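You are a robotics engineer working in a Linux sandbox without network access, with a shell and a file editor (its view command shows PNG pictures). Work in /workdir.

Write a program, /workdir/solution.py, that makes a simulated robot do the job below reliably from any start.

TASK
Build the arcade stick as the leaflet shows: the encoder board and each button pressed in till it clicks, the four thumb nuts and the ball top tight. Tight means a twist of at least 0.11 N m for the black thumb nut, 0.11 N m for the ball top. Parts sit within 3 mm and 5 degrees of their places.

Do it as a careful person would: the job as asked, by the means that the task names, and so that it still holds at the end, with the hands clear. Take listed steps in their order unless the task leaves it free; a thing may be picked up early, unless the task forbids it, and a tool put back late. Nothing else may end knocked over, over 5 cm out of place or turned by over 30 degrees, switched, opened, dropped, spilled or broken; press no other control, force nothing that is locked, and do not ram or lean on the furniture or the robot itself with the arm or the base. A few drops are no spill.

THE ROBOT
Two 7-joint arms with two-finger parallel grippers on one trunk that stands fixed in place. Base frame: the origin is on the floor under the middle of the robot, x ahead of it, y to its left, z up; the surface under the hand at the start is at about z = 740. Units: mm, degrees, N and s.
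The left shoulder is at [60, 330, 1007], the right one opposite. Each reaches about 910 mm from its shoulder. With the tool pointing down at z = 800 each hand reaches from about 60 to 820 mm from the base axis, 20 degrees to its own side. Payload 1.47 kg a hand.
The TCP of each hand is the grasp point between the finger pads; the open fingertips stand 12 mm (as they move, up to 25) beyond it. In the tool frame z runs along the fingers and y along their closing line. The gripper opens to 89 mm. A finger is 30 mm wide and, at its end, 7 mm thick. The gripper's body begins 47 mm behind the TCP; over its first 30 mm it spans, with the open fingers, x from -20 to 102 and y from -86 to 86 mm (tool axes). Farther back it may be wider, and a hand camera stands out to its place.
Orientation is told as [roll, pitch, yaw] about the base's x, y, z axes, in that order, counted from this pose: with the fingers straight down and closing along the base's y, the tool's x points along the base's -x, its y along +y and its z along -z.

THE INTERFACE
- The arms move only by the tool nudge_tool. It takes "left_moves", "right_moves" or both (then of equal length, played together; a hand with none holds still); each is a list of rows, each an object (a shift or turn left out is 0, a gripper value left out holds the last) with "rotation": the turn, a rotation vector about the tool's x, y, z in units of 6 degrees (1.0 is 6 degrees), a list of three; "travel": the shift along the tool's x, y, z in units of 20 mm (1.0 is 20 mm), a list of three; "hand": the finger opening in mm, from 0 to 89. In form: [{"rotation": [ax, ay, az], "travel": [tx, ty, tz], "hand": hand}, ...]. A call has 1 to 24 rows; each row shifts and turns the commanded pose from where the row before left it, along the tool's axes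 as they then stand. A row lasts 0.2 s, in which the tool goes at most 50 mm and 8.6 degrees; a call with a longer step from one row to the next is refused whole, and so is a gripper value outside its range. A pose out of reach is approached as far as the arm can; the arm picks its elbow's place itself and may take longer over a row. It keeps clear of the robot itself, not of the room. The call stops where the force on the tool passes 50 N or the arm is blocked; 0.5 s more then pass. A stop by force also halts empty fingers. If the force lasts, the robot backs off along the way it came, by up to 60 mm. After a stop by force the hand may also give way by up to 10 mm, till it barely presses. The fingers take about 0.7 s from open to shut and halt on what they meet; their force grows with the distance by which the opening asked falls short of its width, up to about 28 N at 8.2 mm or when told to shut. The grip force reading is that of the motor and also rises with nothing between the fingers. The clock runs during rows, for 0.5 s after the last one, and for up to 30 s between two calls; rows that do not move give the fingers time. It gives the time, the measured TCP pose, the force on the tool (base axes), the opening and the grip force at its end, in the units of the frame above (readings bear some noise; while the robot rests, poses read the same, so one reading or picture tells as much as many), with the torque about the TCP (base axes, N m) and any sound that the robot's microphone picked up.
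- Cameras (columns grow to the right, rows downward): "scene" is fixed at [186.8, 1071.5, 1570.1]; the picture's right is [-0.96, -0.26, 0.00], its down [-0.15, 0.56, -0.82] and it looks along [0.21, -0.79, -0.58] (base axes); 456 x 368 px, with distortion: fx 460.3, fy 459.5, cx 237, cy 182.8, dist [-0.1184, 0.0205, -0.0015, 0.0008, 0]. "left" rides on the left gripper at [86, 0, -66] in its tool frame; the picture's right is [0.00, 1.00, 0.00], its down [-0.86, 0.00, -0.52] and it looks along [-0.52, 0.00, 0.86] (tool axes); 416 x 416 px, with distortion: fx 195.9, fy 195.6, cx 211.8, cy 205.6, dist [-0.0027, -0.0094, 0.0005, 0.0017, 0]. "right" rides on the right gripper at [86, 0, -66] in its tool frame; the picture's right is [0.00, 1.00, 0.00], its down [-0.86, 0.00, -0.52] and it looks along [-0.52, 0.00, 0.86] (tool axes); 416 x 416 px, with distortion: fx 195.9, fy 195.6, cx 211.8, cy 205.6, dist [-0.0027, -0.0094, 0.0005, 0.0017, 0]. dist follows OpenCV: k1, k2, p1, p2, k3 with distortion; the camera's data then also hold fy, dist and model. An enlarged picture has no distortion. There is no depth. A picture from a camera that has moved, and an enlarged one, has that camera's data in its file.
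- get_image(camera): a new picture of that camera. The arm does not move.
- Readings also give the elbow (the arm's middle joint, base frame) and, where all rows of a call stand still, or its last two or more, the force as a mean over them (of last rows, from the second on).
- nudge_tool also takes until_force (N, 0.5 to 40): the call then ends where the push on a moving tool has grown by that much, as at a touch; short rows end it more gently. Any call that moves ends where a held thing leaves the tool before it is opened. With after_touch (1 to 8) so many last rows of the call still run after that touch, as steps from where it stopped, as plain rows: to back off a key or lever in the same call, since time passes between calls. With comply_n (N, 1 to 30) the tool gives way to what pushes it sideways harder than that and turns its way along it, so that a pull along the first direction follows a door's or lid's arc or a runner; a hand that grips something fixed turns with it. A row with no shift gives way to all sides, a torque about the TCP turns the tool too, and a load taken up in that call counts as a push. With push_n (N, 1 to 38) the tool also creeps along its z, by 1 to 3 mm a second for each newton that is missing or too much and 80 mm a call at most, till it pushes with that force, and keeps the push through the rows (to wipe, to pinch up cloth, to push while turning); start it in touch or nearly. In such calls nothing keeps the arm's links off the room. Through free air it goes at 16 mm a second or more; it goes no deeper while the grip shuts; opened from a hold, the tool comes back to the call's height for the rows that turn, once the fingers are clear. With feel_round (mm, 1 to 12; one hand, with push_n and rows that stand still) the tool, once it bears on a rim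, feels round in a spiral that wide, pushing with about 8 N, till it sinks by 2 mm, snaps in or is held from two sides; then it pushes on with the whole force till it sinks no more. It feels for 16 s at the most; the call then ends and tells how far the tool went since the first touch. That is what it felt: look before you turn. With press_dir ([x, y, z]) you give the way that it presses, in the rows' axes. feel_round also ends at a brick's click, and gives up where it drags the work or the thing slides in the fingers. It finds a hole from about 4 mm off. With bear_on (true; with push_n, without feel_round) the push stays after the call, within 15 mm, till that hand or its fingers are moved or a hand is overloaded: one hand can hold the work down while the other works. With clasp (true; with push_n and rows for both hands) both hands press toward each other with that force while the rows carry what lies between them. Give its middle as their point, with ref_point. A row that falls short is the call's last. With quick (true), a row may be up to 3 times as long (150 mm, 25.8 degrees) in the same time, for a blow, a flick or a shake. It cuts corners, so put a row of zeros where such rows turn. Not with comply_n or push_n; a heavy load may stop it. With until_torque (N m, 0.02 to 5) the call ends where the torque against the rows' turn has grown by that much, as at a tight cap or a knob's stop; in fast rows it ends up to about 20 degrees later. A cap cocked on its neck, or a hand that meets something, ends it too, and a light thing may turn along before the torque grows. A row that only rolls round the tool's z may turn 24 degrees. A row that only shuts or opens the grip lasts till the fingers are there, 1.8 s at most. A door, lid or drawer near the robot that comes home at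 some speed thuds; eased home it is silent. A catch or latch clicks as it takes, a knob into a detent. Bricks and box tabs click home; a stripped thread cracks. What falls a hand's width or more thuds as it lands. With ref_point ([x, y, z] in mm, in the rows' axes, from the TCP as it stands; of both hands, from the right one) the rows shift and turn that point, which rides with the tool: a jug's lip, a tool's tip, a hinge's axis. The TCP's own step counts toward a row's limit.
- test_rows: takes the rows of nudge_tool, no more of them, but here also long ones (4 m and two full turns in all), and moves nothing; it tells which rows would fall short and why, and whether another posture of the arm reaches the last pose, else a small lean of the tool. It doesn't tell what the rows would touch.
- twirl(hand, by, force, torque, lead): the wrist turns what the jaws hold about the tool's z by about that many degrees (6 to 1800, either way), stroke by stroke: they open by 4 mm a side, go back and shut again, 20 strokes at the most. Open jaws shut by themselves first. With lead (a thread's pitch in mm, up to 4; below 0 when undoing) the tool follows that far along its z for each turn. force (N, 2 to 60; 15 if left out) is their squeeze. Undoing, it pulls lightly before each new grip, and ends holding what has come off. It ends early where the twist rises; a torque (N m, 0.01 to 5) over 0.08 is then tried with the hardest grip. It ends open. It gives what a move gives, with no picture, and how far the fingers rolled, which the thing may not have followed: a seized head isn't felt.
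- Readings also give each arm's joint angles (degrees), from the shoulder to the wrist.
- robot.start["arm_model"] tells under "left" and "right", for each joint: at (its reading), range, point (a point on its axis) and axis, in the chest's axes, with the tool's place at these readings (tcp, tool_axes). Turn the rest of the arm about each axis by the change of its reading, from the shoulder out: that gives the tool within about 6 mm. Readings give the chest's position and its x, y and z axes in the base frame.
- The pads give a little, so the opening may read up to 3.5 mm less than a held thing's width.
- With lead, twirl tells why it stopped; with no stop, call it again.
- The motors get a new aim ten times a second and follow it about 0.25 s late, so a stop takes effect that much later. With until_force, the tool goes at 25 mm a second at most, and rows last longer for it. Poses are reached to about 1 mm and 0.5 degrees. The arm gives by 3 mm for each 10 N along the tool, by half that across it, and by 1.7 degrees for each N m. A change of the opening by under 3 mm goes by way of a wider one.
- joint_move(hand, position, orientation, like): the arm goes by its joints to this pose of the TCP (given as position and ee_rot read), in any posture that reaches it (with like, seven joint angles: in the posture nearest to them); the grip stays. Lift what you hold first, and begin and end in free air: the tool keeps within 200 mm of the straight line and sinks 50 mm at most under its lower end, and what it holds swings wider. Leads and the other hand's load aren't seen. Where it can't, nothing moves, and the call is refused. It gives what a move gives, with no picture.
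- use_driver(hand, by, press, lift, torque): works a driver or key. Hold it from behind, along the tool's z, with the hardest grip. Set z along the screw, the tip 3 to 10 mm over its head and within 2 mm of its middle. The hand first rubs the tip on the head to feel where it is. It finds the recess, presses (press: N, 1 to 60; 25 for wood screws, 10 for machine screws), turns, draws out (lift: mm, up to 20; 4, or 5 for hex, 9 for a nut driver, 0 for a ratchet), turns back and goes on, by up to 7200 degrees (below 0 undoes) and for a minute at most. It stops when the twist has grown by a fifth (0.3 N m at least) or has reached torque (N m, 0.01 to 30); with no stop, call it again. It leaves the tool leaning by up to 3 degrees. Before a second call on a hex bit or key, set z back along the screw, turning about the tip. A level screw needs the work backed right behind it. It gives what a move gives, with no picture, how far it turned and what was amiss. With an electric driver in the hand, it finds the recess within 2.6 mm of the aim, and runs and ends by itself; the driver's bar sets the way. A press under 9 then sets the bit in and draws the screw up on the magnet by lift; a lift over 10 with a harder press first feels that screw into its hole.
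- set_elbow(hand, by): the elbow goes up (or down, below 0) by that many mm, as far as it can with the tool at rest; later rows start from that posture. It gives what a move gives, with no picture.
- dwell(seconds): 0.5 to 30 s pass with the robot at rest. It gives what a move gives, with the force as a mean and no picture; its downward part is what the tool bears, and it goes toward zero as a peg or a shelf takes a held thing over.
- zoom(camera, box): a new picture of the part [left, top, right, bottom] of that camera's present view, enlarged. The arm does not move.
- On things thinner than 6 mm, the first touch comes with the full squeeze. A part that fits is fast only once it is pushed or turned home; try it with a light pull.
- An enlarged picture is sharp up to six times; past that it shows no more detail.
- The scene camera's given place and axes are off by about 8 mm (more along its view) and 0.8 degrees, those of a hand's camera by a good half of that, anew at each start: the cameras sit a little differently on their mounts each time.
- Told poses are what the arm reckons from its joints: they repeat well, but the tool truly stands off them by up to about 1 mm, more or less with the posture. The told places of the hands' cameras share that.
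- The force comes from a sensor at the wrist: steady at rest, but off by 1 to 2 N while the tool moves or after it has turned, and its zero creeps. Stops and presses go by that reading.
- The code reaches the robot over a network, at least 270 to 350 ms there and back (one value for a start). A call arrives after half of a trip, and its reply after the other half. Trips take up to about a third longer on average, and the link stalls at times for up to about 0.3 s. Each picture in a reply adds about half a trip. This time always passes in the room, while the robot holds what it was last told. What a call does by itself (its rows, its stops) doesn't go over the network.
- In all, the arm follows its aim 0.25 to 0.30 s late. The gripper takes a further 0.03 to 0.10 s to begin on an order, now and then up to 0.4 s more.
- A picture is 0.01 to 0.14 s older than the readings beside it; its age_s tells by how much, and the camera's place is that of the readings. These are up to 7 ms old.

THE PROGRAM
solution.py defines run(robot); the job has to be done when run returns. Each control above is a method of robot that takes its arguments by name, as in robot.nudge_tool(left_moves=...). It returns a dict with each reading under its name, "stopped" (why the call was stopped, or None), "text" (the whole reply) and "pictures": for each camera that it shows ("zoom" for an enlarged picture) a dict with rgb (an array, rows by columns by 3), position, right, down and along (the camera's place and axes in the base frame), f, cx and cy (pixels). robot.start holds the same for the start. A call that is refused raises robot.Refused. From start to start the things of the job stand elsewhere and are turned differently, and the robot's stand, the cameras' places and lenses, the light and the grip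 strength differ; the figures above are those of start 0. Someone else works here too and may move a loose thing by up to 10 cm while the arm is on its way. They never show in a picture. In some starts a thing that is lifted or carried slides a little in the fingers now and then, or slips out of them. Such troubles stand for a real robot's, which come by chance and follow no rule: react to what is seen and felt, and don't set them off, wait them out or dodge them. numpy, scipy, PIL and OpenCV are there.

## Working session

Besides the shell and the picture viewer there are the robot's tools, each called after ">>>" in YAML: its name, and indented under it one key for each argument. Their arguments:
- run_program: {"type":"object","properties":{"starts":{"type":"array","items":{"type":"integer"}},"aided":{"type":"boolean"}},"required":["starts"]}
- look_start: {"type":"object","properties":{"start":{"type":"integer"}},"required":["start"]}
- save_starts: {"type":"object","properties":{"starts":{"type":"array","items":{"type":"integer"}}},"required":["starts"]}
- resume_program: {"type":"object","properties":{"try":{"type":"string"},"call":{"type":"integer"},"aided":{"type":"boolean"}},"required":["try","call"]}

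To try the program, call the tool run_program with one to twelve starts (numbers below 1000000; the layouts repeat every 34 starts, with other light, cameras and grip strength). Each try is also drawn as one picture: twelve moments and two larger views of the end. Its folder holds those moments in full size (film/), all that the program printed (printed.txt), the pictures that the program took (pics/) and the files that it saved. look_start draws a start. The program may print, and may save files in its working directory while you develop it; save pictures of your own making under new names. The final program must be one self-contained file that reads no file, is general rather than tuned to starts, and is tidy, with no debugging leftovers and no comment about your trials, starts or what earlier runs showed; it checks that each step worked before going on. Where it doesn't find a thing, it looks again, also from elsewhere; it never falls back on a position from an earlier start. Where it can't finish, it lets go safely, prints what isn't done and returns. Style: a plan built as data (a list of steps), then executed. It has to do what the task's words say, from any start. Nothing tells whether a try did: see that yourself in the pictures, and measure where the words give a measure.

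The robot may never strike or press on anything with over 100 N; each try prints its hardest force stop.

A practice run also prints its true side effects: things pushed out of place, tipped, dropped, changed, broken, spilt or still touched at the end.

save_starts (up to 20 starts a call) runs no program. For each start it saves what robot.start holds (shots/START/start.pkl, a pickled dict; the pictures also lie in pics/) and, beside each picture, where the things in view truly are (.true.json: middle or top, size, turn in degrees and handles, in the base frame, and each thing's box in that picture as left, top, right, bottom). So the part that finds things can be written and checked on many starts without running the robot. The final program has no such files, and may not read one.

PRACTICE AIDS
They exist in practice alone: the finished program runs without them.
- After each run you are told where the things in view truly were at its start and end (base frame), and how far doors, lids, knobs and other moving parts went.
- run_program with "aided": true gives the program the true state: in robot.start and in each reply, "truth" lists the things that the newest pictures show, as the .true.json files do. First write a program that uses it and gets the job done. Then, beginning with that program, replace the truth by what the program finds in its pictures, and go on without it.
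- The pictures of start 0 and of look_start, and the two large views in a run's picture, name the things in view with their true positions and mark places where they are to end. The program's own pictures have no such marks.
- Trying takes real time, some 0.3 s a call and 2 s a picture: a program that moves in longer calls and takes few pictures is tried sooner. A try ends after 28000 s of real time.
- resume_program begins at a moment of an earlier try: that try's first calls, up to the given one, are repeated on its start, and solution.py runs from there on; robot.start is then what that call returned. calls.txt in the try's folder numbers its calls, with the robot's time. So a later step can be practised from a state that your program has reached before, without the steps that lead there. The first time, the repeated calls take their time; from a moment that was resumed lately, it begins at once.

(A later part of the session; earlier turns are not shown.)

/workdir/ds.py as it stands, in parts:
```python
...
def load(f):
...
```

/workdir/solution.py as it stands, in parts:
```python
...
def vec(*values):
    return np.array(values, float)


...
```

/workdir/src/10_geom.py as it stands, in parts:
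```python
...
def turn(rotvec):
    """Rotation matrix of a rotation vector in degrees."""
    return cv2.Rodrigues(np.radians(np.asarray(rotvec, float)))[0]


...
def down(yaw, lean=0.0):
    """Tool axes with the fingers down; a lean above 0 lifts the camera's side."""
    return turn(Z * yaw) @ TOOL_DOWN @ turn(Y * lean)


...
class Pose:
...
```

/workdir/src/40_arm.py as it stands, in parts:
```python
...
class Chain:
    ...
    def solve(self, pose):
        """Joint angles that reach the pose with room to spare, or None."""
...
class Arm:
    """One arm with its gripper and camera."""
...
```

```bash
cd /workdir && cat dev.py ds.py xbase.py x_data.py; cat /tmp/t2.py
```

```text
import glob,pickle,sys
for _f in sorted(glob.glob('/workdir/src/[0-9]*.py')): exec(compile(open(_f).read(),_f,'exec'))
def rot(e): return Rotation.from_euler('xyz',e,degrees=True).as_matrix()@TOOL_DOWN
def campose(p):
    u,_,vt=np.linalg.svd(np.array([p['right'],p['down'],p['along']]).T); return Pose(np.array(p['position']),u@vt)
def grid(ims,nc,out,w=None):
    if w: ims=[cv2.resize(np.ascontiguousarray(i),(w,int(w*i.shape[0]/i.shape[1])),interpolation=cv2.INTER_AREA) for i in ims]
    ims=[np.clip(i,0,255).astype('u1') for i in ims]; ims=[np.dstack([i]*3) if i.ndim==2 else i for i in ims]
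    ims=ims+[ims[0]*0]*(-len(ims)%nc)
    cv2.imwrite(out,np.vstack([np.hstack(ims[i:i+nc]) for i in range(0,len(ims),nc)])[...,::-1])
def draw(view,pts,k=2,col=(255,0,255),im=None):
    if im is None: im=cv2.resize(np.clip(view.rgb,0,255).astype('u1'),None,fx=k,fy=k,interpolation=cv2.INTER_CUBIC)
    for u,v in view.project(np.asarray(pts)[:,:3]):
        if abs(u)<2e3 and abs(v)<2e3: cv2.circle(im,(int(((u+.5)*k-.5)*16),int(((v+.5)*k-.5)*16)),14,col,-1,cv2.LINE_AA,4)
    return im
np.set_printoptions(precision=2,suppress=True,linewidth=170)
from dev import *
import os
def load(f):
    d=pickle.load(open(f,'rb')); V={}
    for arm in ('left','right'):
        ks=[k for k in d if isinstance(d[k],dict) and d[k].get('arm')==arm]
        tools={k:campose(d[k])@CAMERA.inv for k in ks}
        diff=np.array([np.r_[tools[k].p-d[k]['tcp'][0],turn_of(tools[k].R@d[k]['tcp'][1].T)] for k in ks])
        b=diff.mean(0); d[arm+'_bias']=(b,diff.std(0))
        m,cp,cR,q=d[arm]; m=m-np.eye(7)[0]*.4; dz=805.0-(cp[2]-b[2])
        for k in ks:
            V[k]=View(d[k],tools[k]+(-b[:3]+Z*dz),d[k]['opening'],m); V[k].at=d[k].get('at')
            t=[t for t in d['truth'] if V[k].at is not None and norm(V[k].at-t['centre'])<1]; V[k].truth=t[0] if t else None
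        d[arm+'_case']=Pose(cp-b[:3]+Z*dz,cR); d[arm+'_dz']=dz
    return d,V
FILES=sorted(glob.glob('/workdir/runs/00[89]_*/data.pkl'))
def measure(views,model,x,reaches=(6,3,2),least=3,prior=0.01,img=None):
    x=np.array(x,float); x0=x.copy()
    for r in reaches:
        ms=[match_edges(v,model(x,v),r,None if img is None else img(v),least) for v in views]
        def res(x): return np.concatenate([((v.project(model(x,v)[:,:3])-f)*n).sum(1)[s] for v,(f,n,s) in zip(views,ms)]+[(x-x0)*prior])
        x=least_squares(res,x,loss='cauchy',f_scale=r/4).x
    return x,np.median(abs(res(x)))

import pickle
class Ex:
    def __init__(s,robot):
        pics=robot.start.setdefault('pictures',{})
        for k in('left','right'): pics.setdefault(k,dict(rgb=np.zeros((416,416,3)),f=195.9,cx=211.8,cy=205.6))
        pics.setdefault('scene',dict(position=vec(186.8,1071.5,1570.1),right=vec(-.965,-.26,0),down=vec(-.15,.56,-.82),along=vec(.21,-.79,-.58),f=460,cx=237,cy=183))
        s.robot=robot; s.out={}; s.f=open('log.txt','w'); s.L,s.R=Arm(robot,'left'),Arm(robot,'right'); s.n=0
        class P:
            def __getattr__(_,k):
                if k in('start','Refused'): return getattr(robot,k)
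                def f(**kw):
                    s.last=getattr(robot,k)(**kw); s.n+=1; return s.last
                return f
        s.P=s.L.robot=s.R.robot=P()
    def log(s,a,tag):
        extra=[l for l in a.text.split('\n') if l.strip() and not l.startswith(('left_','right_','chest','time_s','left joints','right joints'))]
        print(s.n,s.last.get('time_s'),tag,a.pose.p.round(1),'F',a.force.round(1),'T',a.torque.round(2),'w',a.opening,' | '.join(extra).replace('; the commanded pose now lies on the row\'s line, as far along as the tool got','').replace('the force on the tool changed by as much as was asked','UF'),file=s.f,flush=True)
    def shot(s,a,name,*args):
        v=a.look(*(args or (a.pose(Z*25),120))); s.out[name]=dict(s.last['pictures']['zoom'],arm=a.name,tcp=(a.pose.p,a.pose.R),opening=a.opening,truth=s.last.get('truth')); s.save(); return v
    def scene(s,name,p,half=38):
        c=s.robot.start['pictures']['scene']; d=np.array(p)-c['position']; z=d@c['along']; u=int(d@c['right']/z*c['f']+c['cx']); v=int(d@c['down']/z*c['f']+c['cy'])
        r=s.P.zoom(camera='scene',box=[u-half,v-half,u+half,v+half]); s.out[name]=dict(r['pictures']['zoom'],truth=r.get('truth')); s.out[name]['rgb']=cv2.resize(np.array(s.out[name]['rgb']),(416,416)); s.save()
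        for t in r.get('truth') or []:
            if norm((np.array(t['centre'])-p)[:2])<25: print('   truth',name,t['name'],t['centre'],t['yaw'],t['tilt'],file=s.f)
    def save(s): pickle.dump(s.out,open('data.pkl','wb'))
    def park(s,a): a.swing_to(Pose(vec(380,a.side*470,1040),down(180)))
    def over(s,a,pose,z=960): a.swing_to(Pose(vec(*pose.p[:2],z),pose.R))
    def up(s,a,z=960): a.move(Pose(vec(*a.aim.p[:2],z),a.aim.R))
    def pick(s,a,name,tip,yaw,w,extra=14):
        g=Pose(vec(*tip)+Z*fingertip(w),down(yaw)); a.grip(w+extra); s.over(a,g); a.move(g+Z*25); a.move(g,step=5,until_force=5); s.log(a,name+' down')
        a.grip(0); s.log(a,'gripped'); a.move(g+Z*25,step=8); s.up(a); s.log(a,'lifted'); return g

import pickle
def run(robot):
    out={}; log=open('log.txt','w')
    L,R=Arm(robot,'left'),Arm(robot,'right'); truth=robot.start['truth']; out['truth']=truth
    oz=robot.zoom; last={}
    def zoom(**kw):
        r=oz(**kw); last['p']=r['pictures']['zoom']; return r
    class P:
        def __getattr__(s,k): return zoom if k=='zoom' else getattr(robot,k)
    L.robot=R.robot=P()
    def shot(a,name,*args):
        v=a.look(*args); out[name]=dict(last['p'],arm=a.name,tcp=(a.pose.p,a.pose.R),opening=a.opening); return v
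    def park(a): a.swing_to(Pose(vec(380,a.side*470,1040),down(180)))
    blocks=[]
    def vantage(a,point,height,slant=0,leans=(13,0,25,-10),yaws=range(0,360,30),low=870):
        best=None
        for lean in leans:
            for yaw in yaws:
                Rm=down(yaw,lean); pose=Pose(point+Z*height-turn(Z*yaw)@X*slant-Rm@CAMERA.p,Rm)
                if clearance(blocks,pose,a.opening)<15 or pose(Z*15)[2]<low-20: continue
                e=a.effort(pose)
                if e is not None and (best is None or e<best[0]): best=(e,pose)
            if best: a.swing_to(best[1]); return True
        print('no vantage',a.name,point,height,slant,file=log); return False
    park(R)
    vantage(L,vec(460,90,805),315,yaws=[180]); v=shot(L,'over',None,0.5)
    case,sc=search_level(v,RIM,805,v.rgb@MAT_TINT,np.arange(-90,90,3))
    blocks+=[Block(Pose(case.p+[145+k*20+200,50,-54+(k+1)*25]),(200,250)) for k in range(10)]
    blocks+=[Block(Pose(a.chain.shoulder+Z*70),radius=70) for a in (L,R)]
    reds=[]
    for a in (L,R):
        vs=[]; b=heading(case.p-a.chain.shoulder); diffs=[]
        for i,(yaw,lean,h,sl) in enumerate([(180,13,260,0),(120,30,250,-30),(45,13,260,0),(240,0,260,30),(315,13,260,0)]):
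            if vantage(a,case.p,h,sl,[lean,lean+10,lean-10],[b+yaw]) or vantage(a,case.p,h,sl,[lean],[b+yaw+np.sign(180-yaw)*45]):
                vs.append(shot(a,f'{a.name}_cal{i}',case.p,340)); p0=a.pose; a.rest()
                print(a.name,'cam-tcp',(vs[-1].tool.p-p0.p).round(2),(vs[-1].tool.p-a.pose.p).round(2),a.force,file=log)
        a.mount,c,q=calibrate(vs,case); out[a.name]=(a.mount,c.p,c.R,q)
        shot(a,a.name+'_fingers',a.pose(Z*10),150)
        e=c([-83,a.side*30,0]); pose=Pose(e+Z*(fingertip(0)+10),down(180))
        a.grip(0); a.swing_to(pose+Z*80); a.move(pose); f0=a.force; a.move(pose+Z*-18,step=1,until_force=3)
        print(a.name,'mount',a.mount.round(2),'case',c.p.round(2),round(c.yaw,2),round(q,2),'touch',a.pose(Z*fingertip(0))[2].round(2),f0,a.force,file=log)
        out[a.name+'_touch']=a.pose(Z*fingertip(0))[2]
        a.move(pose+Z*100,opening=60)
        for i,(x,y) in enumerate([(125,-30),(125,250),(-115,250),(-115,-30)] if a is L else [(125,-290),(-115,-290)]):
            if vantage(a,c([x,y,-54]),340,leans=(13,5,-5,22)):
                v=shot(a,f'{a.name}_sur{i}')
                r,g,bl=v.rgb.transpose(2,0,1); n,lab,st,cen=cv2.connectedComponentsWithStats(((r>1.7*g)&(r>1.7*bl)&(r>50)).astype('u1'))
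                for k in range(1,n):
                    p=v.on_level(cen[k],768)
                    if 400<st[k,4]/v.scale(p)**2<2000 and p[0]<720 and all(norm(p-q)>20 for q in reds): reds.append(p)
        todo=[(t['name'].split()[-1],np.array(t['centre'])) for t in truth if t['name']!='large button' or t['tilt'] or t['centre'][2]<760]
        todo=[(n,p) for n,p in todo if (p[1]>0)==(a is L)]
        if a is R: todo+=[('red',p) for p in reds if all(norm((p-t['centre'])[:2])>15 for t in truth)]
        else: todo+=[('seat',c([0,78,-45])),('socket',c([0,-42,-45]))]
        k=0
        while todo:
            n,p=todo.pop(int(np.argmin([norm(q-a.pose.p) for _,q in todo]))); k+=1
            w={'panel':330,'board':150,'unit':150}.get(n,110); p0=vec(p[0],p[1],751)
            if vantage(a,p0,300 if n=='panel' else 215): shot(a,f'{a.name}_{n}_{k}_top',p,w); out[f'{a.name}_{n}_{k}_top']['at']=p
            if vantage(a,p0,260 if n=='panel' else 205,135,(0,-10,10)): shot(a,f'{a.name}_{n}_{k}_obl',p,w); out[f'{a.name}_{n}_{k}_obl']['at']=p
            if a.stopped: print('STOP',a.stopped,a.joints,file=log)
        park(a); pickle.dump(out,open('data.pkl','wb'))
from ds import *
import time
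ims=[]
for f in FILES[:int(sys.argv[1])]:
    d,V=load(f); c=d['left_case']; t0=time.time(); found=[]; nb=0
    def level(p): q=c.inv(p); return 751 if -194<q[0]<144 and abs(q[1])<408 else 740
    def ok(p):
        q=c.inv(p); return -245<q[0]<290 and -475<q[1]<440 and not(abs(q[0])<92 and abs(q[1])<137) and not (abs(q[0]+25)<132 and abs(q[1]-290)<87)
    for k,v in V.items():
        if 'sur' not in k: continue
        pl=[p for p in blobs(v,759) if ok(p)]; nb+=len(pl)
        ts=list(small_things(v,pl,level))+[large_thing(v,K,l) for K,l in((LEVER,(740,751)),(WASHER,(763.5,)),(BOARD,(748,)))]
        for t in ts: t.v=v
        found+=[t for t in ts if t.score>.3 and ok(t.pose.p)]
    keep=[]
    for t in sorted(found,key=lambda t:-t.score-(t.kind not in COLOURS and t.score>.5)):
        if all(norm((t.pose.p-o.pose.p)[:2])>(max(o.kind.size[:2])+t.kind.size[0])*.4 for o in keep): keep.append(t)
    print(f[-11:-9],nb,round(time.time()-t0),'miss',[(t['name'],t['centre']) for t in d['truth'] if 'panel' not in t['name'] and not any(norm(o.pose.p-t['centre'])<13 and o.kind.name.split()[-1] in t['name'] for o in keep)])
    print('   ',' '.join(K.name[:5]+str([int(t.score*100) for t in keep if t.kind is K][:9 if K is LARGE else 7 if K is NUT else 4]).replace(' ','') for K in (LARGE,BALL,SMALL,NUT,SLEEVE,LEVER,BOARD,WASHER)))
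    for K,n in ((LARGE,8),(BALL,1),(SMALL,2),(NUT,4),(SLEEVE,1)):
        for t in [t for t in keep if t.kind is K][max(0,n-1-(K is SMALL)):n+2]:
            if K in(LARGE,BALL) and t.score>.6: continue
            im=cv2.resize(cv2.getRectSubPix(t.v.rgb,(64,64),tuple(t.v.project(t.pose.p))),(110,110)); cv2.putText(im,f"{f[-11:-9]} {K.name[:3]} {int(t.score*100)}",(2,12),0,.45,(255,0,255)); ims.append(im)
grid(ims,14,'my/v.png')
```

```bash
cd /workdir && cat x1.py x_clasp.py x_rest.py; cat /tmp/t1.py; cat v.py; ls runs shots
```

```text
def run(robot):
    E=Ex(robot); L,R=E.L,E.R; c=vec(433,55,805.5); E.park(L)
    a=R; E.pick(a,'board',(536,-275,765),90,44)
    g=Pose(vec(433,13,790.3),down(90)); E.over(a,g); a.move(g+Z*15); E.shot(a,'board_hover')
    a.move(g+Z*-3,step=1,until_force=3); E.log(a,'touch')
    for f in (8,14,20,28,36):
        a.play([{}]*4,push_n=f); E.log(a,f'push {f}')
        if 'click' in a.text: break
    a.grip(56); E.shot(a,'board_in'); E.up(a); E.scene('board_s',g.p)
    E.pick(a,'lever',(520,-175,785),208,52)
    g=Pose(vec(429,133,785+7+fingertip(52)),down(180)); E.over(a,g); a.move(g+Z*25); E.shot(a,'lever_hover',a.pose(Z*30),160)
    a.move(g+Z*-8,step=2,until_force=4); E.log(a,'touch'); a.play([{}]*3,push_n=8); E.log(a,'push'); a.grip(64); E.up(a); E.park(a); E.scene('lever_s',g.p)
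    a=L; Rm=down(180,45); w=70; corner=vec(-15,0,fingertip(w))
    pan=Pose(vec(408,345,776)); g=Pose(pan([-14,-50,-7.5])-Rm@corner,Rm)
    a.grip(82); E.over(a,g); a.move(g+Z*20); E.shot(a,'panel_hover',a.pose(Z*20),170); a.move(g,step=2,until_force=4); E.log(a,'panel down')
    a.grip(0); E.log(a,'grip'); E.shot(a,'panel_grip',a.pose(Z*20),170); a.move(g+Z*10,step=3); E.log(a,'lift'); E.shot(a,'panel_lift',a.pose(Z*20),170); E.scene('panel_lift_s',pan.p,70)
    hold=g.inv@pan; goal=Pose(c+Z*3,turn(Z*-90))@hold.inv
    a.move(g+Z*100,step=15); a.move(goal+Z*68,step=15,swing_step=4); E.log(a,'over'); E.shot(a,'panel_over',a.pose(Z*20),250); E.scene('panel_over_s',c+Z*50,70)
    a.move(goal+Z*18,step=4,until_force=3); E.log(a,'near'); E.shot(a,'panel_near',a.pose(Z*20),250)
    a.move(goal+Z*-2,step=1,until_force=3); E.log(a,'touch'); a.grip(82); a.move(a.aim+Z*20,step=5); E.up(a); E.scene('panel_s',c,70)
    a.swing_to(Pose(c+[-80,0,200],down(180,13))); E.shot(a,'panel_in',c,320)

def hook(side,roll,s=7,u=-4.5):
    w=(3.7+s*np.cos(np.radians(roll)))/np.sin(np.radians(roll))
    Rm=turn(X*-side*roll)@down(180 if side>0 else 0)
    return Pose(vec(u,side*85,-3)-Rm@vec(0,-w/2,fingertip(w)-s),Rm),w
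def run(robot):
    E=Ex(robot); L,R=E.L,E.R; c=vec(433,55,806); pan=Pose(vec(408,345,776)); arms=(L,R)
    H={a:hook(a.side,22) for a in arms}
    def both(ps,tag,**o):
        kw={}
        for a in arms:
            path=[a.aim]+[p@(H[a][0]+Y*a.side*gap) for p,gap in ps]; ch=[x.inv@y for x,y in zip(path,path[1:])]
            kw[a.name+'_moves']=[{"travel":(k.p/20).tolist(),"rotation":(turn_of(k.R)/6).tolist()} for k in ch]; a.aim=path[-1]
        r=E.P.nudge_tool(**kw,**o)
        for a in arms:
            a.note(r); E.log(a,tag+' err %s %s'%(((a.pose.p-a.aim.p)@ps[-1][0].R).round(1),turn_of(a.pose.R@a.aim.R.T).round(1)))
            if a.stopped: a.aim=a.pose
    def line(p,q,n,gap): return [(p.varied(np.r_[q.p-p.p,turn_of(q.R@p.R.T)]*k/n),gap) for k in range(1,n+1)]
    def shots(n,p):
        for a in arms: E.shot(a,n+a.name,p([a.side*50,0,0]),220)
        E.scene(n+'_s',p.p,70)
    for a in arms:
        g=pan@(H[a][0]+Y*a.side*5); a.grip(H[a][1]); E.over(a,g); a.move(g+Z*15); a.move(g,step=2,until_force=3); E.log(a,'down')
    both([(pan,g) for g in (4,3,2,1,0)],'in'); both([(pan,-1)],'in'); both([(pan,-2)],'in'); both([(pan,-3)],'in')
    G=-3; shots('held',pan)
    both(line(pan,pan+Z*10,5,G),'lift'); both(line(pan+Z*10,pan+Z*95,10,G),'lift'); shots('lift',pan+Z*95)
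    goal=Pose(c+Z*3,turn(Z*-90)); way=line(pan+Z*95,goal+Z*62,36,G)
    for k in range(0,36,12): both(way[k:k+12],'carry')
    shots('over',goal+Z*62)
    both(line(goal+Z*62,goal+Z*17,9,G),'near'); shots('near',goal+Z*17)
    both(line(goal+Z*17,goal+Z*8,9,G),'studs'); both(line(goal+Z*8,goal,8,G),'down')
    both([(goal,g) for g in (-2,0,2,4,7)],'out'); both(line(goal,goal+Z*80,4,7),'up'); shots('in',goal); E.park(R)

def run(robot):
    E=Ex(robot); L,R=E.L,E.R; c=vec(433,55,809); arms=(L,R)
    def near(a,g,hs=(25,10,3)):
        for h in hs: a.aim=a.pose; a.move(g+Z*h)
        E.log(a,'near err %s'%(a.pose.p-g.p).round(1))
    a=L; E.up(a)
    for k,(p,s,yaw) in enumerate([((320,234),(-73,118),90),((252,128),(73,118),180)]):
        E.pick(a,'nut',(*p,755),yaw,16)
        g=Pose(c+[*s,4+fingertip(16)],down(180)); E.over(a,g); near(a,g+Z*9); E.shot(a,f'nut{k}_hover',a.pose(Z*25),60)
        a.move(g,step=1,until_force=2); E.log(a,'touch %.1f'%(a.pose.p-g.p)[2])
        if k: a.play([{}]*3,push_n=5,feel_round=2); E.log(a,'feel %s'%(a.pose.p-g.p).round(1))
        E.shot(a,f'nut{k}_on',a.pose(Z*25),60)
        for i in range(5):
            a.call('twirl',hand=a.name,by=[360,1800][i>0],force=15,torque=0.16,lead=0.7); E.log(a,'twirl %s'%(a.pose.p-g.p).round(1)); t=a.text
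            E.shot(a,f'nut{k}_tw{i}',a.pose(Z*25),60); E.scene('s',g.p)
            if i and ('tight' in t or 'twist' in t or a.stopped): break
        E.up(a)
    E.park(a); a=R
    for k,(p,z,w,(u,v)) in enumerate([((399,-177),768,33,(23,-25)),((461,-250),768,33,(23,14)),((295.2,-241.5),768,27,(-28,62))]):
        E.pick(a,'button',(*p,z),180,w,10)
        g=Pose(c+[v,-u,z-751+fingertip(w)],down(180)); E.over(a,g); near(a,g); E.shot(a,f'b{k}_hover',a.pose(Z*25),90)
        a.move(g+Z*-12,step=2,until_force=2); E.log(a,'in %.1f'%(a.pose.p-g.p)[2]); a.grip(w+5); E.log(a,'open'); a.move(g+Z*15); E.shot(a,f'b{k}_drop',c+[v,-u,0],70); E.scene('s',g.p)
        a.grip(0); a.move(g+Z*-20,step=1,until_force=1.5); E.log(a,'touch %.1f'%(a.pose(Z*fingertip(0))-c)[2])
        for f in (4,8,14,22,32):
            a.play([{}]*3,push_n=f); E.log(a,f'push {f} %.1f'%(a.pose(Z*fingertip(0))-c)[2])
            if 'heard' in a.text: break
        a.move(g+Z*15,opening=50); E.log(a,'off'); E.shot(a,f'b{k}_in',c+[v,-u,0],70); E.scene('s',g.p); E.up(a)
    E.park(a); a=L
    E.pick(a,'sleeve',(320,176,772),180,14)
    g=Pose(vec(429,133.5,848+21+fingertip(14)),down(180)); E.over(a,g); near(a,g); E.shot(a,'sleeve_hover',a.pose(Z*35),90)
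    a.move(g+Z*-45,step=2,until_force=2); E.log(a,'in %.1f'%(a.pose.p-g.p)[2]); a.grip(28); E.up(a); E.scene('s',g.p); E.park(a); a=R
    E.pick(a,'washer',(286,-55,761),180,42,10); E.shot(a,'washer_held',a.pose(Z*25),90)
    g=Pose(vec(429,133.5,848-2+fingertip(42)),down(180)); E.over(a,g); near(a,g)
    a.move(g+Z*-40,step=2,until_force=2); E.log(a,'in %.1f'%(a.pose.p-g.p)[2]); a.grip(54); E.shot(a,'washer_in',a.pose(Z*15),90); E.up(a); E.scene('s',g.p)
    E.pick(a,'ball',(334.5,-185,759),180,35,10)
    g=Pose(vec(429,133.5,848+8+fingertip(35)),down(180)); E.over(a,g); near(a,g); E.shot(a,'ball_hover',a.pose(Z*25),90)
    a.move(g+Z*-12,step=1,until_force=2); E.log(a,'touch %.1f'%(a.pose.p-g.p)[2])
    for i in range(5):
        a.call('twirl',hand=a.name,by=[360,1800][i>0],force=15,torque=0.16,lead=1.0); E.log(a,'twirl %s'%(a.pose.p-g.p).round(1)); t=a.text
        E.shot(a,f'ball_tw{i}',a.pose(Z*25),90)
        if i and ('tight' in t or 'twist' in t or a.stopped): break
    E.up(a); E.park(a); E.scene('s',g.p,50)
from ds import *
import time
K={'nut':[NUT,SLEEVE],'sleeve':[NUT,SLEEVE],'button':[LARGE,BALL],'red':[LARGE,BALL],'washer':[WASHER],'unit':[LEVER],'board':[BOARD]}
ims=[];errs={}
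for f in FILES:
    d,V=load(f)
    for k,v in V.items():
        if not k.endswith('top') or k.split('_')[1] not in K: continue
        n=k.split('_')[1]; vs=[v,V[k[:-3]+'obl']]; t=v.truth; c=d['left_case'].inv(v.at); t0=time.time()
        th=recognise(vs,K[n],vec(v.at[0]+3,v.at[1]-2,751 if -194<c[0]<144 and abs(c[1])<408 else 740),(740,751,763.5))
        rival=max([g.score for g in recognise.all if g.kind is not th.kind or angle(g.pose.axis,th.pose.axis)>30],default=0)
        tilt=angle(th.pose.axis,Z); e=th.pose.p-v.at
        errs.setdefault(n,[]).append([*e,th.score,rival,time.time()-t0])
        if th.score<0.45 or th.score-rival<0.2 or (t and (abs(tilt-t['tilt'])>2.5 or abs(e).max()>1.8)):
            print(f[-11:-9],k,th.kind.name,e.round(1),round(tilt),t and t['tilt'],round(th.score,2),round(rival,2))
            for w in vs: ims.append(draw(w,th.pose(th.kind.edges(w,th.pose)[:,:3]))[216:616,216:616] if n in('nut','sleeve','button','red') else cv2.resize(draw(w,th.pose(th.kind.edges(w,th.pose)[:,:3])),(400,400)))
for n,e in errs.items(): print(n,len(e),np.mean(e,0),np.std(e,0)[:4])
grid(ims[:24],6,'my/v.png',260)
from dev import *
d=pickle.load(open(sys.argv[1]+'/data.pkl','rb'))
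ks=[k for k in d if isinstance(d[k],dict) and 'rgb' in d[k] and any(s in k for s in sys.argv[2].split(','))]
print(ks)
grid([d[k]['rgb'] for k in ks],int(sys.argv[3]),'my/v.png',int(sys.argv[4]))
runs:
003_start0
004_start0
005_start0
006_start0
006_start1
006_start2
006_start3
007_start28
008_start28
008_start7
009_start10
009_start15
009_start18
009_start21
009_start24
009_start26
010_start7
011_start7
012_start7
013_start7
014_start7
015_start7

shots:
0
1
10
11
12
13
14
15
16
17
18
19
2
20
21
22
23
24
25
26
27
28
29
3
30
31
32
33
34
35
36
37
4
5
6
68
69
7
8
9
```

View /workdir/start0/pics/000_scene.png

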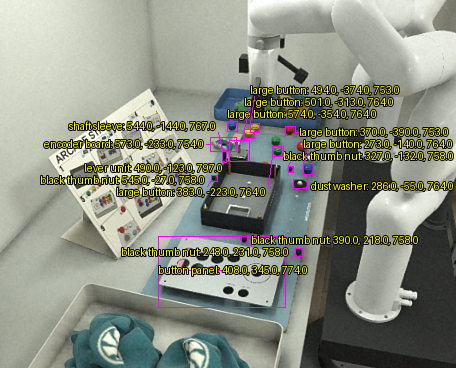

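```bash
cd /workdir && ls shots/0 shots/0/pics && cat > /tmp/odd.py <<'E'
import json,glob,pickle,numpy as np
for s in range(34):
    ts={}
    for f in glob.glob(f'shots/{s}/pics/*.true.json'):
        d=json.load(open(f))
        d=d if isinstance(d,list) else d.get('things',d)
        for t in d: ts[(t['name'],tuple(t['centre']))]=t
    p=[t for t in ts.values() if 'panel' in t['name']][0]
    c=np.array(p['centre'][:2])+[25,-290]
    print(s,c,len(ts),[(t['name'].split()[-1][:3]+('s' if 'small' in t['name'] else ''),[int(x) for x in t['centre']],int(t['tilt'])) for t in ts.values() if t['tilt']>3])
E
python3 /tmp/odd.py; head -c 900 shots/0/pics/*scene.true.json
```

```text
shots/0:
pics
start.pkl

shots/0/pics:
000_left.json
000_left.png
000_left.true.json
000_right.json
000_right.png
000_right.true.json
000_scene.json
000_scene.png
000_scene.true.json
0 [433.  55.] 16 [('boa', [573, -233, 754], 10)]
1 [483.  55.] 16 [('but', [261, -229, 755], 82)]
2 [433. 105.] 16 [('nut', [209, 73, 747], 180)]
3 [483.  55.] 16 [('boa', [612, -331, 759], 13)]
4 [433. 105.] 16 [('boa', [597, -188, 754], 11)]
5 [433. 105.] 16 [('boa', [608, -182, 749], 5), ('nut', [203, 333, 747], 180), ('but', [208, -229, 755], 82)]
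6 [433. 105.] 16 [('boa', [570, -208, 758], 23)]
7 [433.  55.] 16 [('but', [547, -394, 753], 180)]
8 [483.  55.] 16 []
9 [433.  55.] 16 [('but', [290, -386, 755], 82)]
10 [483.  55.] 16 [('boa', [626, -226, 754], 9), ('but', [260, -225, 755], 82), ('but', [322, -387, 755], 82)]
11 [483.  55.] 16 [('boa', [356, -354, 754], 9), ('nut', [253, 84, 747], 180), ('but', [683, -356, 753], 180)]
12 [483.  55.] 16 [('boa', [632, -331, 753], 10)]
13 [433. 155.] 16 [('but', [601, -193, 755], 82)]
14 [433. 105.] 16 [('boa', [621, -266, 748], 16), ('nut', [210, -139, 747], 180), ('nut', [205, 228, 747], 180)]
15 [433. 105.] 16 [('boa', [606, -230, 748], 16), ('but', [472, -323, 755], 82), ('but', [372, -343, 753], 180)]
16 [433.  55.] 16 [('boa', [538, -339, 756], 9)]
17 [433. 105.] 16 [('nut', [201, 11, 747], 180)]
18 [433. 105.] 16 [('nut', [206, -83, 747], 180)]
19 [433. 105.] 16 [('nut', [604, 106, 747], 180), ('but', [563, -337, 755], 82), ('but', [254, -323, 755], 82)]
20 [433.  55.] 16 [('boa', [621, -263, 751], 4), ('nut', [206, -119, 747], 180)]
21 [433. 105.] 16 [('boa', [342, -220, 759], 16), ('nut', [222, 304, 748], 90)]
22 [433. 105.] 16 [('boa', [412, -299, 755], 9)]
23 [433. 155.] 16 [('boa', [599, -185, 754], 15)]
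24 [483.  55.] 16 [('boa', [600, -353, 755], 18), ('but', [303, -401, 753], 180), ('but', [376, -387, 755], 82)]
25 [483.  55.] 16 [('but', [619, -387, 755], 82)]
26 [433. 105.] 16 [('boa', [449, -299, 754], 9), ('nut', [203, 314, 748], 92)]
27 [483.   5.] 16 [('but', [654, -385, 755], 82)]
28 [433. 105.] 16 [('sle', [220, 70, 747], 90), ('boa', [594, -303, 750], 21), ('but', [508, -352, 753], 180)]
29 [433. 105.] 16 [('nut', [205, 231, 747], 180), ('but', [392, -352, 753], 180)]
30 [433. 105.] 16 []
31 [483.  55.] 16 []
32 [433. 105.] 16 [('nut', [205, -125, 747], 180)]
33 [433. 105.] 16 [('but', [221, -237, 755], 82)]
{"time_s": 0.0, "things": [{"name": "lever unit", "centre": [490.0, -123.0, 797.0], "size": [52.0, 52.0, 92.0], "yaw": 179.0, "tilt": 0, "foot_top_z": [751.0, 843.0], "box": [229, 140, 249, 161]}, {"name": "button panel", "centre": [408.0, 345.0, 774.0], "size": [260.0, 170.0, 3.0], "yaw": 0.0, "tilt": 0, "foot_top_z": [773.0, 776.0], "box": [158, 236, 285, 307]}, {"name": "shaft sleeve", "centre": [544.0, -144.0, 767.0], "size": [14.0, 14.0, 33.0], "yaw": 50.0, "tilt": 0, "foot_top_z": [751.0, 784.0], "box": [222, 150, 226, 162]}, {"name": "dust washer", "centre": [286.0, -55.0, 764.0], "size": [42.0, 42.0, 2.0], "yaw": -90.0, "tilt": 0, "foot_top_z": [763.0, 765.0], "box": [293, 179, 307, 188]}, {"name": "encoder board", "centre": [573.0, -233.0, 754.0], "size": [88.0, 44.0, 17.0], "yaw": 146.0, "tilt": 10, "foot_top_z": [738.0, 771.0], "box": [210, 137, 236, 151]}, {"name": "black thu
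```

```bash
cd /workdir && cat runs/015_start7/log.txt | cut -c1-260 | head -150
```

```text
5 141.8 nut down [320.1 234.2 779.9] F [0.1 0.6 0. ] T [-0.08  0.02  0.  ] w 30.1 
6 143.5 gripped [320.3 233.9 780. ] F [-0.1  0.3  0.2] T [-0.05  0.   -0.01] w 15.7 
8 146.9 lifted [319.5 234.3 959.7] F [ 0.6  0.4 -0.5] T [-0.06  0.08 -0.01] w 15.7 
12 153.4 near err [ 0.9 -0.1  4.2] [360.9 172.9 851.4] F [-0.4  0.7 -0.5] T [-0.1  -0.06 -0.02] w 15.7 
14 156.5 touch 7.0 [360.9 173.  845.2] F [-0.4  0.4 -0.1] T [0.   0.02 0.  ] w 15.7 stopped in row 8 (left hand): UF
16 176.2 twirl [-0.3  0.1  6.5] [359.7 173.1 844.7] F [ 0.6 -1.7  0.8] T [0.24 0.1  0.01] w 25.0 fingers rolled: 360.0 | strokes: 3
   truth s black thumb nut [360.0, 173.0, 820.0] -104.0 0
19 245.2 twirl [-0.2  0.5  3.8] [359.8 173.5 842. ] F [ 0.7 -1.9  0.7] T [0.26 0.1  0.01] w 25.0 fingers rolled: 1090.0 | strokes: 7
   truth s black thumb nut [360.0, 173.0, 818.0] -114.0 0
22 320.6 twirl [0.7 0.6 1.2] [360.7 173.6 839.4] F [ 0.   0.2 -0.2] T [-0.03  0.01 -0.01] w 25.0 fingers rolled: 926.0 | strokes: 8 | stopped: the twist at the wrist rose to the torque asked for
   truth s black thumb nut [360.0, 174.0, 816.0] 31.0 0
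29 329.7 nut down [252.2 127.9 780.5] F [ 0.2 -0.2  0.4] T [0.04 0.03 0.  ] w 29.4 
30 331.2 gripped [252.  128.  780.1] F [-0.2 -0.1 -0.2] T [ 0.02 -0.02  0.  ] w 15.7 
32 334.6 lifted [251.8 127.7 959.7] F [-0.1  0.1 -0.4] T [ 0.01 -0.01  0.  ] w 15.7 
36 341.6 near err [-0.2 -0.2  2.8] [505.8 172.8 850. ] F [ 0.2  0.1 -0.4] T [ 0.    0.04 -0.01] w 15.7 
38 344.9 touch 4.0 [506.3 173.3 842.2] F [-0.5  0.5  0.2] T [ 0.   -0.06  0.02] w 15.7 stopped in row 9 (left hand): UF
39 362.4 feel [0.3 0.3 3.5] [506.3 173.3 841.7] F [-2.9 -0.8  6.1] T [0.   0.07 0.02] w 15.7 the left tool went since the first touch: [0.0, 0.0, -0.5]
41 381.9 twirl [-0.1  0.3  3.4] [505.9 173.3 841.6] F [ 0.9 -1.7  0.8] T [0.24 0.13 0.03] w 25.0 fingers rolled: 360.0 | strokes: 3
   truth s black thumb nut [506.0, 173.0, 819.0] 105.0 0
44 451.6 twirl [0.2 0.2 0.9] [506.2 173.2 839.1] F [ 0.7 -1.9  0.6] T [0.25 0.11 0.03] w 25.0 fingers rolled: 1080.0 | strokes: 7
   truth s black thumb nut [506.0, 173.0, 817.0] 105.0 0
47 515.6 twirl [ 0.6  0.2 -0.6] [506.6 173.2 837.6] F [-0.2 -0.6  0.1] T [ 0.07 -0.04  0.01] w 25.0 fingers rolled: 746.0 | strokes: 7 | stopped: the twist at the wrist rose to the torque asked for
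   truth s black thumb nut [506.0, 174.0, 816.0] 75.0 0
55 528.7 button down [ 399.1 -178.2  792.7] F [-0.4  0.2 -0.2] T [-0.04 -0.06  0.  ] w 43.2 
56 530.5 gripped [ 399.1 -178.2  793. ] F [-0.3  0.2 -0.1] T [-0.03 -0.04  0.  ] w 32.6 
58 534.7 lifted [ 398.4 -177.3  959.1] F [-0.1  0.2 -0.1] T [-0.04 -0.01  0.01] w 32.6 
62 541.3 near err [-0.2  0.2  2.2] [407.8  32.2 853. ] F [0.  0.1 0. ] T [-0.01  0.    0.01] w 32.6 
64 544.0 in -5.0 [407.5  32.4 845.8] F [-0.3  0.1  0. ] T [ 0.01  0.01 -0.01] w 32.6 stopped in row 6 (right hand): UF
65 545.3 open [408.   31.7 845.6] F [ 0.  -0.1  0. ] T [ 0.01  0.   -0.01] w 37.8 
   truth s large button [407.0, 33.0, 805.0] 11.0 0
70 555.2 touch 8.9 [408.7  31.4 842.3] F [ 0.  -0.4  0.8] T [0.03 0.02 0.  ] w 0.0 stopped in row 24 (right hand): UF
71 556.7 push 4 7.8 [408.9  31.8 841.2] F [-0.9 -1.6  3.9] T [0.01 0.02 0.01] w 0.0 heard: snap
72 558.3 off [407.1  31.5 864. ] F [ 0.3 -0.1  0.1] T [ 0.    0.04 -0.01] w 50.6 
   truth s large button [407.0, 33.0, 804.0] 11.0 0
79 567.5 button down [ 460.9 -249.8  792.6] F [ 0.3 -0.4  0.2] T [0.06 0.05 0.  ] w 43.2 
80 568.7 gripped [ 461.1 -249.8  792.9] F [0.5 0.  0. ] T [-0.01  0.07  0.  ] w 33.3 
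82 572.4 lifted [ 461.  -249.4  959.7] F [ 0.2 -0.1 -0.5] T [0.01 0.03 0.01] w 33.3 
86 579.3 near err [-0.2  0.4  3.4] [446.8  32.4 854.2] F [-0.1 -0.2  0. ] T [ 0.04 -0.02  0.01] w 33.3 
88 582.1 in -5.1 [446.5  32.4 845.7] F [ 0.1  0.2 -0.3] T [-0.04  0.02  0.  ] w 33.3 stopped in row 7 (right hand): UF
89 583.4 open [447.2  31.5 845.9] F [ 0.2  0.2 -0.2] T [-0.04  0.03 -0.01] w 37.8 
   truth s encoder board [433.0, 14.0, 767.0] -90.0 0
   truth s large button [446.0, 33.0, 805.0] -19.0 0
94 593.0 touch 8.8 [447.7  31.8 842.2] F [-0.3  0.   1.2] T [ 0.01 -0.05  0.  ] w 0.0 stopped in row 24 (right hand): UF
95 594.5 push 4 8.6 [448.   32.1 842. ] F [-0.8 -0.4  3.8] T [-0.01 -0.03  0.  ] w 0.0 
96 596.0 push 8 7.6 [447.4  32.1 841. ] F [-2.7 -2.5  8.1] T [-0.08  0.06  0.  ] w 0.0 heard: snap
97 597.6 off [446.8  32.  862.3] F [0.  0.1 0.1] T [-0.01 -0.01  0.  ] w 49.9 
   truth s encoder board [433.0, 14.0, 767.0] -90.0 0
   truth s large button [446.0, 33.0, 804.0] -19.0 0
104 607.5 button down [ 295.7 -241.4  793.4] F [ 0.4 -0.4  0.3] T [0.07 0.05 0.  ] w 36.8 
105 608.8 gripped [ 295.6 -241.5  793.4] F [ 0.1 -0.2  0. ] T [0.03 0.01 0.  ] w 27.2 
107 612.2 lifted [ 294.9 -241.4  960.4] F [-0.2 -0.3  0. ] T [ 0.03 -0.04 -0.01] w 27.2 
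111 619.8 near err [ 0.  -0.4  2.4] [495.   82.6 853.5] F [-0.2 -0.3 -0.1] T [ 0.05 -0.02  0.  ] w 27.2 
113 622.9 in -9.8 [494.3  83.  841.3] F [-0.6  1.1 -0.4] T [ 0.03  0.   -0.01] w 27.2 stopped in row 8 (right hand): UF
114 624.2 open [494.9  82.3 841.8] F [0.1 0.  0.1] T [0.01 0.01 0.  ] w 31.7 
120 634.8 touch 9.1 [495.8  83.4 842.5] F [ 0.  -0.1  0.6] T [ 0.    0.02 -0.01] w 0.0 stopped in row 3 (right hand): UF
121 636.3 push 4 7.5 [496.   83.2 840.9] F [ 0.3 -0.4  3.3] T [0.01 0.03 0.02] w 0.0 heard: snap
122 638.0 off [494.7  82.5 864. ] F [ 0.2 -0.2 -0.2] T [0.03 0.03 0.  ] w 49.9 
130 651.2 sleeve down [320.3 175.4 797.4] F [ 0.2  0.1 -0.1] T [-0.02  0.01  0.  ] w 27.5 
131 652.5 gripped [320.2 175.4 797.5] F [ 0.1 -0.1 -0.2] T [0.01 0.   0.  ] w 13.4 
133 655.9 lifted [319.9 175.9 959.5] F [ 0.1  0.1 -0.5] T [-0.01  0.01  0.  ] w 13.4 
137 662.3 near err [-0.1 -0.1  3.6] [428.9 133.4 897.7] F [ 0.1 -0.1 -0.1] T [ 0.01  0.01 -0.01] w 13.4 
139 668.8 in -42.8 [428.9 133.7 851.3] F [0.2 0.4 0. ] T [-0.08 -0.01  0.01] w 13.4 stopped in row 24 (left hand): UF
   truth s lever unit [429.0, 134.0, 802.0] -90.0 0
   truth s shaft sleeve [429.0, 134.0, 821.0] -135.0 0
147 682.9 washer down [285.8 -55.1 784.7] F [0.  0.1 0.2] T [-0.02  0.    0.  ] w 51.8 
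148 684.8 gripped [285.7 -55.1 784.8] F [ 0.2 -0.2  0.3] T [0.01 0.03 0.01] w 41.9 
150 688.2 lifted [285.7 -55.  959.4] F [0.1 0.8 0.5] T [-0.12  0.02 -0.02] w 41.9 
155 694.6 near err [ 0.3 -0.9  3.6] [429.3 132.6 873.6] F [-0.1 -0.1  0.2] T [ 0.02 -0.02  0.  ] w 41.9 
156 697.2 in -10.0 [429.4 133.5 860. ] F [-0.1  0.   0.8] T [-0.03 -0.01 -0.01] w 41.9 stopped in row 9 (right hand): UF
   truth s lever unit [429.0, 134.0, 802.0] -90.0 0
   truth s shaft sleeve [429.0, 134.0, 821.0] -135.0 0
   truth s dust washer [428.0, 135.0, 810.0] -93.0 0
164 708.5 ball down [ 333.8 -185.5  783.8] F [0. 0. 0.] T [0.01 0.   0.01] w 44.8 
165 709.8 gripped [ 334.7 -184.9  783.7] F [ 0.  -0.1  0.1] T [0. 0. 0.] w 34.9 
167 713.2 lifted [ 334.2 -184.8  959.8] F [ 0.2  0.  -0.5] T [0.   0.03 0.  ] w 34.9 
171 719.2 near err [-0.4 -0.3  2.6] [428.6 133.2 883.2] F [-0.1 -0.1 -0.3] T [ 0.02 -0.01  0.01] w 34.9 
173 722.2 touch -2.7 [428.3 133.5 877.9] F [-0.1  0.3 -0.1] T [ 0.02  0.01 -0.01] w 34.9 stopped in row 7 (right hand): UF
174 751.1 twirl [-0.6 -0.3 -3. ] [428.4 133.2 877.6] F [-0.1 -0.2  0.2] T [ 0.03 -0.02 -0.02] w 50.9 fingers rolled: 360.0 | strokes: 4
176 815.5 twirl [ 1.1  0.1 -5.9] [430.1 133.6 874.7] F [-0.3  0.1  0.2] T [ 0.   -0.04 -0.01] w 50.9 fingers rolled: 1010.0 | strokes: 7
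178 884.5 twirl [-0.5 -0.3 -6.9] [428.5 133.2 873.7] F [-0.1 -0.3  0.2] T [ 0.05 -0.01  0.  ] w 50.6 fingers rolled: 772.0 | strokes: 7 | stopped: the twist at the wrist rose to the torque asked for
   truth s lever unit [429.0, 134.0, 802.0] -89.0 0
   truth s shaft sleeve [429.0, 133.0, 821.0] -129.0 0
   truth s dust washer [429.0, 133.0, 810.0] -92.0 0
```

```bash
cd /workdir && export OMP_NUM_THREADS=1 OPENBLAS_NUM_THREADS=1 && cat > /tmp/t3.py <<'E'
from dev import *
st=pickle.load(open('shots/7/start.pkl','rb'))
class Rb: start=st
L,R=Arm(Rb,'left'),Arm(Rb,'right')
print(st['arm_model']['left']['range'], L.chain.points, L.chain.axes, L.chain.at)
for p in (vec(400,0,1000),vec(450,0,1050),vec(500,0,960)):
  for a in (L,R):
    for tilt in (90,60):
      for roll in (0,90,180,270):
        Rm=turn(X*-a.side*tilt)@down(roll)
        print(p,a.name,tilt,roll,Rm[:,0],a.chain.solve(Pose(p-Rm[:,2]*25,Rm)))
for s in range(0,34,3):
    st=pickle.load(open(f'shots/{s}/start.pkl','rb')); print(s,st['chest position'],st['left_position'],st['left_ee_rot'],st['right_position'],st['right_ee_rot'])
E
python3 /tmp/t3.py 2>&1 || (cp /tmp/t3.py t3.py && python3 t3.py); echo $PYTHONPATH
```

```text
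[[-175.0, 175.0], [-116.0, 118.0], [-175.0, 175.0], [-3.0, 181.0], [-175.0, 175.0], [-95.0, 178.0], [-175.0, 175.0]] [[  59.97  329.92 1007.1 ]
 [  59.97  329.92 1007.1 ]
 [  16.16  358.31 1295.4 ]
 [  56.27  325.72 1304.7 ]
 [ 327.86  105.83 1339.4 ]
 [ 327.86  105.83 1339.4 ]
 [ 387.28   58.25 1242.5 ]] [[ 0.    0.   -1.  ]
 [ 0.54  0.84  0.  ]
 [ 0.15 -0.1  -0.98]
 [ 0.63  0.78  0.02]
 [-0.77  0.62  0.12]
 [ 0.63  0.78  0.  ]
 [-0.    0.    1.  ]] [  32.94  -10.27    6.06  107.28    1.05   82.86 -141.23]
[ 400.    0. 1000.] left 90 0 [-1.  0.  0.] [ 11.07  -1.42   0.   146.89  99.14  83.75 124.03]
[ 400.    0. 1000.] left 90 90 [-0. -0.  1.] [  11.07   -1.41    0.    146.9    99.15   83.76 -146.  ]
[ 400.    0. 1000.] left 90 180 [ 1. -0.  0.] [ 11.07  -1.44   0.   146.92  99.15  83.76 -55.99]
[ 400.    0. 1000.] left 90 270 [ 0.  0. -1.] [ 11.08  -1.45   0.   146.91  99.14  83.75  34.03]
[ 400.    0. 1000.] left 60 0 [-1.  0.  0.] [ 22.23 -15.85   0.   141.89  75.2   56.   154.52]
[ 400.    0. 1000.] left 60 90 [-0.   -0.5   0.87] [  22.23  -15.86    0.    141.91   75.21   56.   -115.5 ]
[ 400.    0. 1000.] left 60 180 [ 1. -0.  0.] [ 22.24 -15.88   0.   141.93  75.21  55.99 -25.49]
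[ 400.    0. 1000.] left 60 270 [ 0.    0.5  -0.87] [ 22.25 -15.88   0.   141.91  75.2   55.99  64.53]
[ 400.    0. 1000.] right 90 0 [-1.  0.  0.] [ 11.08  -1.46   0.   146.96  99.19  83.74 123.99]
[ 400.    0. 1000.] right 90 90 [-0. -0. -1.] [ 11.08  -1.46   0.   146.96  99.19  83.74  34.  ]
[ 400.    0. 1000.] right 90 180 [ 1. -0. -0.] [ 11.11  -1.47   0.   146.99  99.23  83.74 -56.08]
[ 400.    0. 1000.] right 90 270 [0. 0. 1.] [  11.08   -1.46    0.    146.97   99.19   83.74 -146.01]
[ 400.    0. 1000.] right 60 0 [-1.  0.  0.] [ 22.25 -15.89   0.   141.96  75.24  55.96 154.51]
[ 400.    0. 1000.] right 60 90 [-0.   -0.5  -0.87] [ 22.25 -15.9    0.   141.96  75.24  55.95  64.51]
[ 400.    0. 1000.] right 60 180 [ 1. -0. -0.] [ 22.25 -15.9    0.   141.97  75.24  55.95 -25.48]
[ 400.    0. 1000.] right 60 270 [0.   0.5  0.87] [  22.25  -15.9     0.    141.97   75.24   55.95 -115.49]
[ 450.    0. 1050.] left 90 0 [-1.  0.  0.] [  9.77  -0.31   0.   136.74  97.1   83.29 133.14]
[ 450.    0. 1050.] left 90 90 [-0. -0.  1.] [   9.77   -0.3     0.    136.76   97.1    83.29 -136.88]
[ 450.    0. 1050.] left 90 180 [ 1. -0.  0.] [  9.78  -0.33   0.   136.78  97.1   83.29 -46.88]
[ 450.    0. 1050.] left 90 270 [ 0.  0. -1.] [  9.77  -0.34   0.   136.77  97.1   83.29  43.14]
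[ 450.    0. 1050.] left 60 0 [-1.  0.  0.] [ 18.56 -10.53   0.   129.43  69.64  61.12 161.39]
[ 450.    0. 1050.] left 60 90 [-0.   -0.5   0.87] [  18.55  -10.54    0.    129.46   69.64   61.12 -108.63]
[ 450.    0. 1050.] left 60 180 [ 1. -0.  0.] [ 18.57 -10.56   0.   129.47  69.64  61.12 -18.62]
[ 450.    0. 1050.] left 60 270 [ 0.    0.5  -0.87] [ 18.57 -10.55   0.   129.45  69.63  61.12  71.4 ]
[ 450.    0. 1050.] right 90 0 [-1.  0.  0.] [  9.77  -0.35   0.   136.82  97.14  83.27 133.1 ]
[ 450.    0. 1050.] right 90 90 [-0. -0. -1.] [  9.77  -0.35   0.   136.82  97.14  83.27  43.11]
[ 450.    0. 1050.] right 90 180 [ 1. -0. -0.] [  9.77  -0.36   0.   136.83  97.14  83.27 -46.9 ]
[ 450.    0. 1050.] right 90 270 [0. 0. 1.] [   9.77   -0.35    0.    136.83   97.14   83.27 -136.9 ]
[ 450.    0. 1050.] right 60 0 [-1.  0.  0.] [ 18.56 -10.58   0.   129.51  69.66  61.09 161.38]
[ 450.    0. 1050.] right 60 90 [-0.   -0.5  -0.87] [ 18.56 -10.58   0.   129.51  69.66  61.08  71.38]
[ 450.    0. 1050.] right 60 180 [ 1. -0. -0.] [ 18.56 -10.58   0.   129.51  69.66  61.08 -18.62]
[ 450.    0. 1050.] right 60 270 [0.   0.5  0.87] [  18.56  -10.58    0.    129.52   69.66   61.08 -108.62]
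[500.   0. 960.] left 90 0 [-1.  0.  0.] [  8.32  19.63   0.   126.65  96.92  85.39 123.43]
[500.   0. 960.] left 90 90 [-0. -0.  1.] [   8.32   19.64    0.    126.66   96.92   85.4  -146.59]
[500.   0. 960.] left 90 180 [ 1. -0.  0.] [  8.3   19.56   0.   126.76  96.94  85.39 -56.6 ]
[500.   0. 960.] left 90 270 [ 0.  0. -1.] [  8.33  19.61   0.   126.67  96.92  85.39  33.43]
[500.   0. 960.] left 60 0 [-1.  0.  0.] [ 16.96   5.62   0.   124.73  75.31  58.91 148.32]
[500.   0. 960.] left 60 90 [-0.   -0.5   0.87] [  16.96    5.62    0.    124.75   75.31   58.91 -121.7 ]
[500.   0. 960.] left 60 180 [ 1. -0.  0.] [ 16.97   5.6    0.   124.77  75.32  58.91 -31.69]
[500.   0. 960.] left 60 270 [ 0.    0.5  -0.87] [ 16.97   5.6    0.   124.75  75.31  58.91  58.33]
[500.   0. 960.] right 90 0 [-1.  0.  0.] [  8.31  19.6    0.   126.73  96.96  85.39 123.38]
[500.   0. 960.] right 90 90 [-0. -0. -1.] [  8.31  19.6    0.   126.73  96.96  85.39  33.39]
[500.   0. 960.] right 90 180 [ 1. -0. -0.] [  8.36  19.54   0.   126.8   97.05  85.37 -56.68]
[500.   0. 960.] right 90 270 [0. 0. 1.] [   8.31   19.6     0.    126.74   96.96   85.39 -146.62]
[500.   0. 960.] right 60 0 [-1.  0.  0.] [ 16.98   5.67   0.   124.74  75.35  58.87 148.27]
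[500.   0. 960.] right 60 90 [-0.   -0.5  -0.87] [ 16.98   5.67   0.   124.74  75.35  58.87  58.28]
[500.   0. 960.] right 60 180 [ 1. -0. -0.] [ 16.98   5.66   0.   124.75  75.35  58.87 -31.72]
[500.   0. 960.] right 60 270 [0.   0.5  0.87] [  16.98    5.66    0.    124.75   75.35   58.87 -121.73]
0 [0.1, -0.0, 1007.1] [389.8, 41.2, 1058.0] [0.0, 0.0, 0.0] [422.7, -347.3, 1064.8] [0.0, 0.0, 0.0]
3 [-0.0, -0.0, 1006.9] [497.8, 109.4, 1025.2] [-0.1, -0.1, 0.0] [381.8, -260.5, 1070.4] [-0.1, 0.1, 0.2]
6 [-0.2, -0.1, 1007.1] [380.8, 90.5, 1105.3] [0.0, 0.0, 0.0] [422.5, -326.4, 1014.2] [0.0, -0.1, 0.1]
9 [-0.2, 0.1, 1006.9] [588.3, 84.8, 1047.5] [0.1, 0.0, 0.0] [384.7, -327.0, 1072.9] [0.0, -0.1, -0.1]
12 [0.1, -0.1, 1007.1] [389.0, 44.4, 1081.5] [0.0, 0.0, 0.1] [427.1, -303.9, 1020.7] [0.0, 0.0, 0.0]
15 [-0.1, 0.1, 1006.9] [383.6, 78.9, 1061.6] [0.0, 0.0, 0.0] [399.8, -233.3, 1106.2] [0.0, 0.0, 0.1]
18 [-0.1, 0.1, 1006.8] [386.5, 62.5, 1058.3] [-0.1, 0.1, 0.2] [405.5, -281.0, 1079.1] [0.0, 0.0, 0.0]
21 [0.0, -0.1, 1007.0] [385.1, 72.1, 1065.7] [0.0, 0.0, 0.0] [383.3, -360.3, 1109.5] [0.1, -0.1, 0.1]
24 [-0.2, -0.1, 1006.8] [459.3, 59.3, 1046.4] [0.0, 0.0, 0.0] [483.4, -373.3, 1013.6] [0.0, -0.1, -0.1]
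27 [-0.1, 0.1, 1006.9] [462.7, -3.4, 1100.0] [0.0, 0.0, 0.0] [378.9, -264.3, 1073.2] [0.0, -0.1, 0.2]
30 [0.0, 0.1, 1007.2] [449.7, 110.9, 1018.7] [-0.1, -0.1, 0.2] [385.2, -257.3, 1106.2] [0.0, 0.0, 0.0]
33 [0.1, 0.1, 1007.2] [451.8, 100.3, 1008.4] [0.0, 0.0, 0.0] [446.9, -372.5, 1002.1] [0.0, -0.1, 0.0]
```

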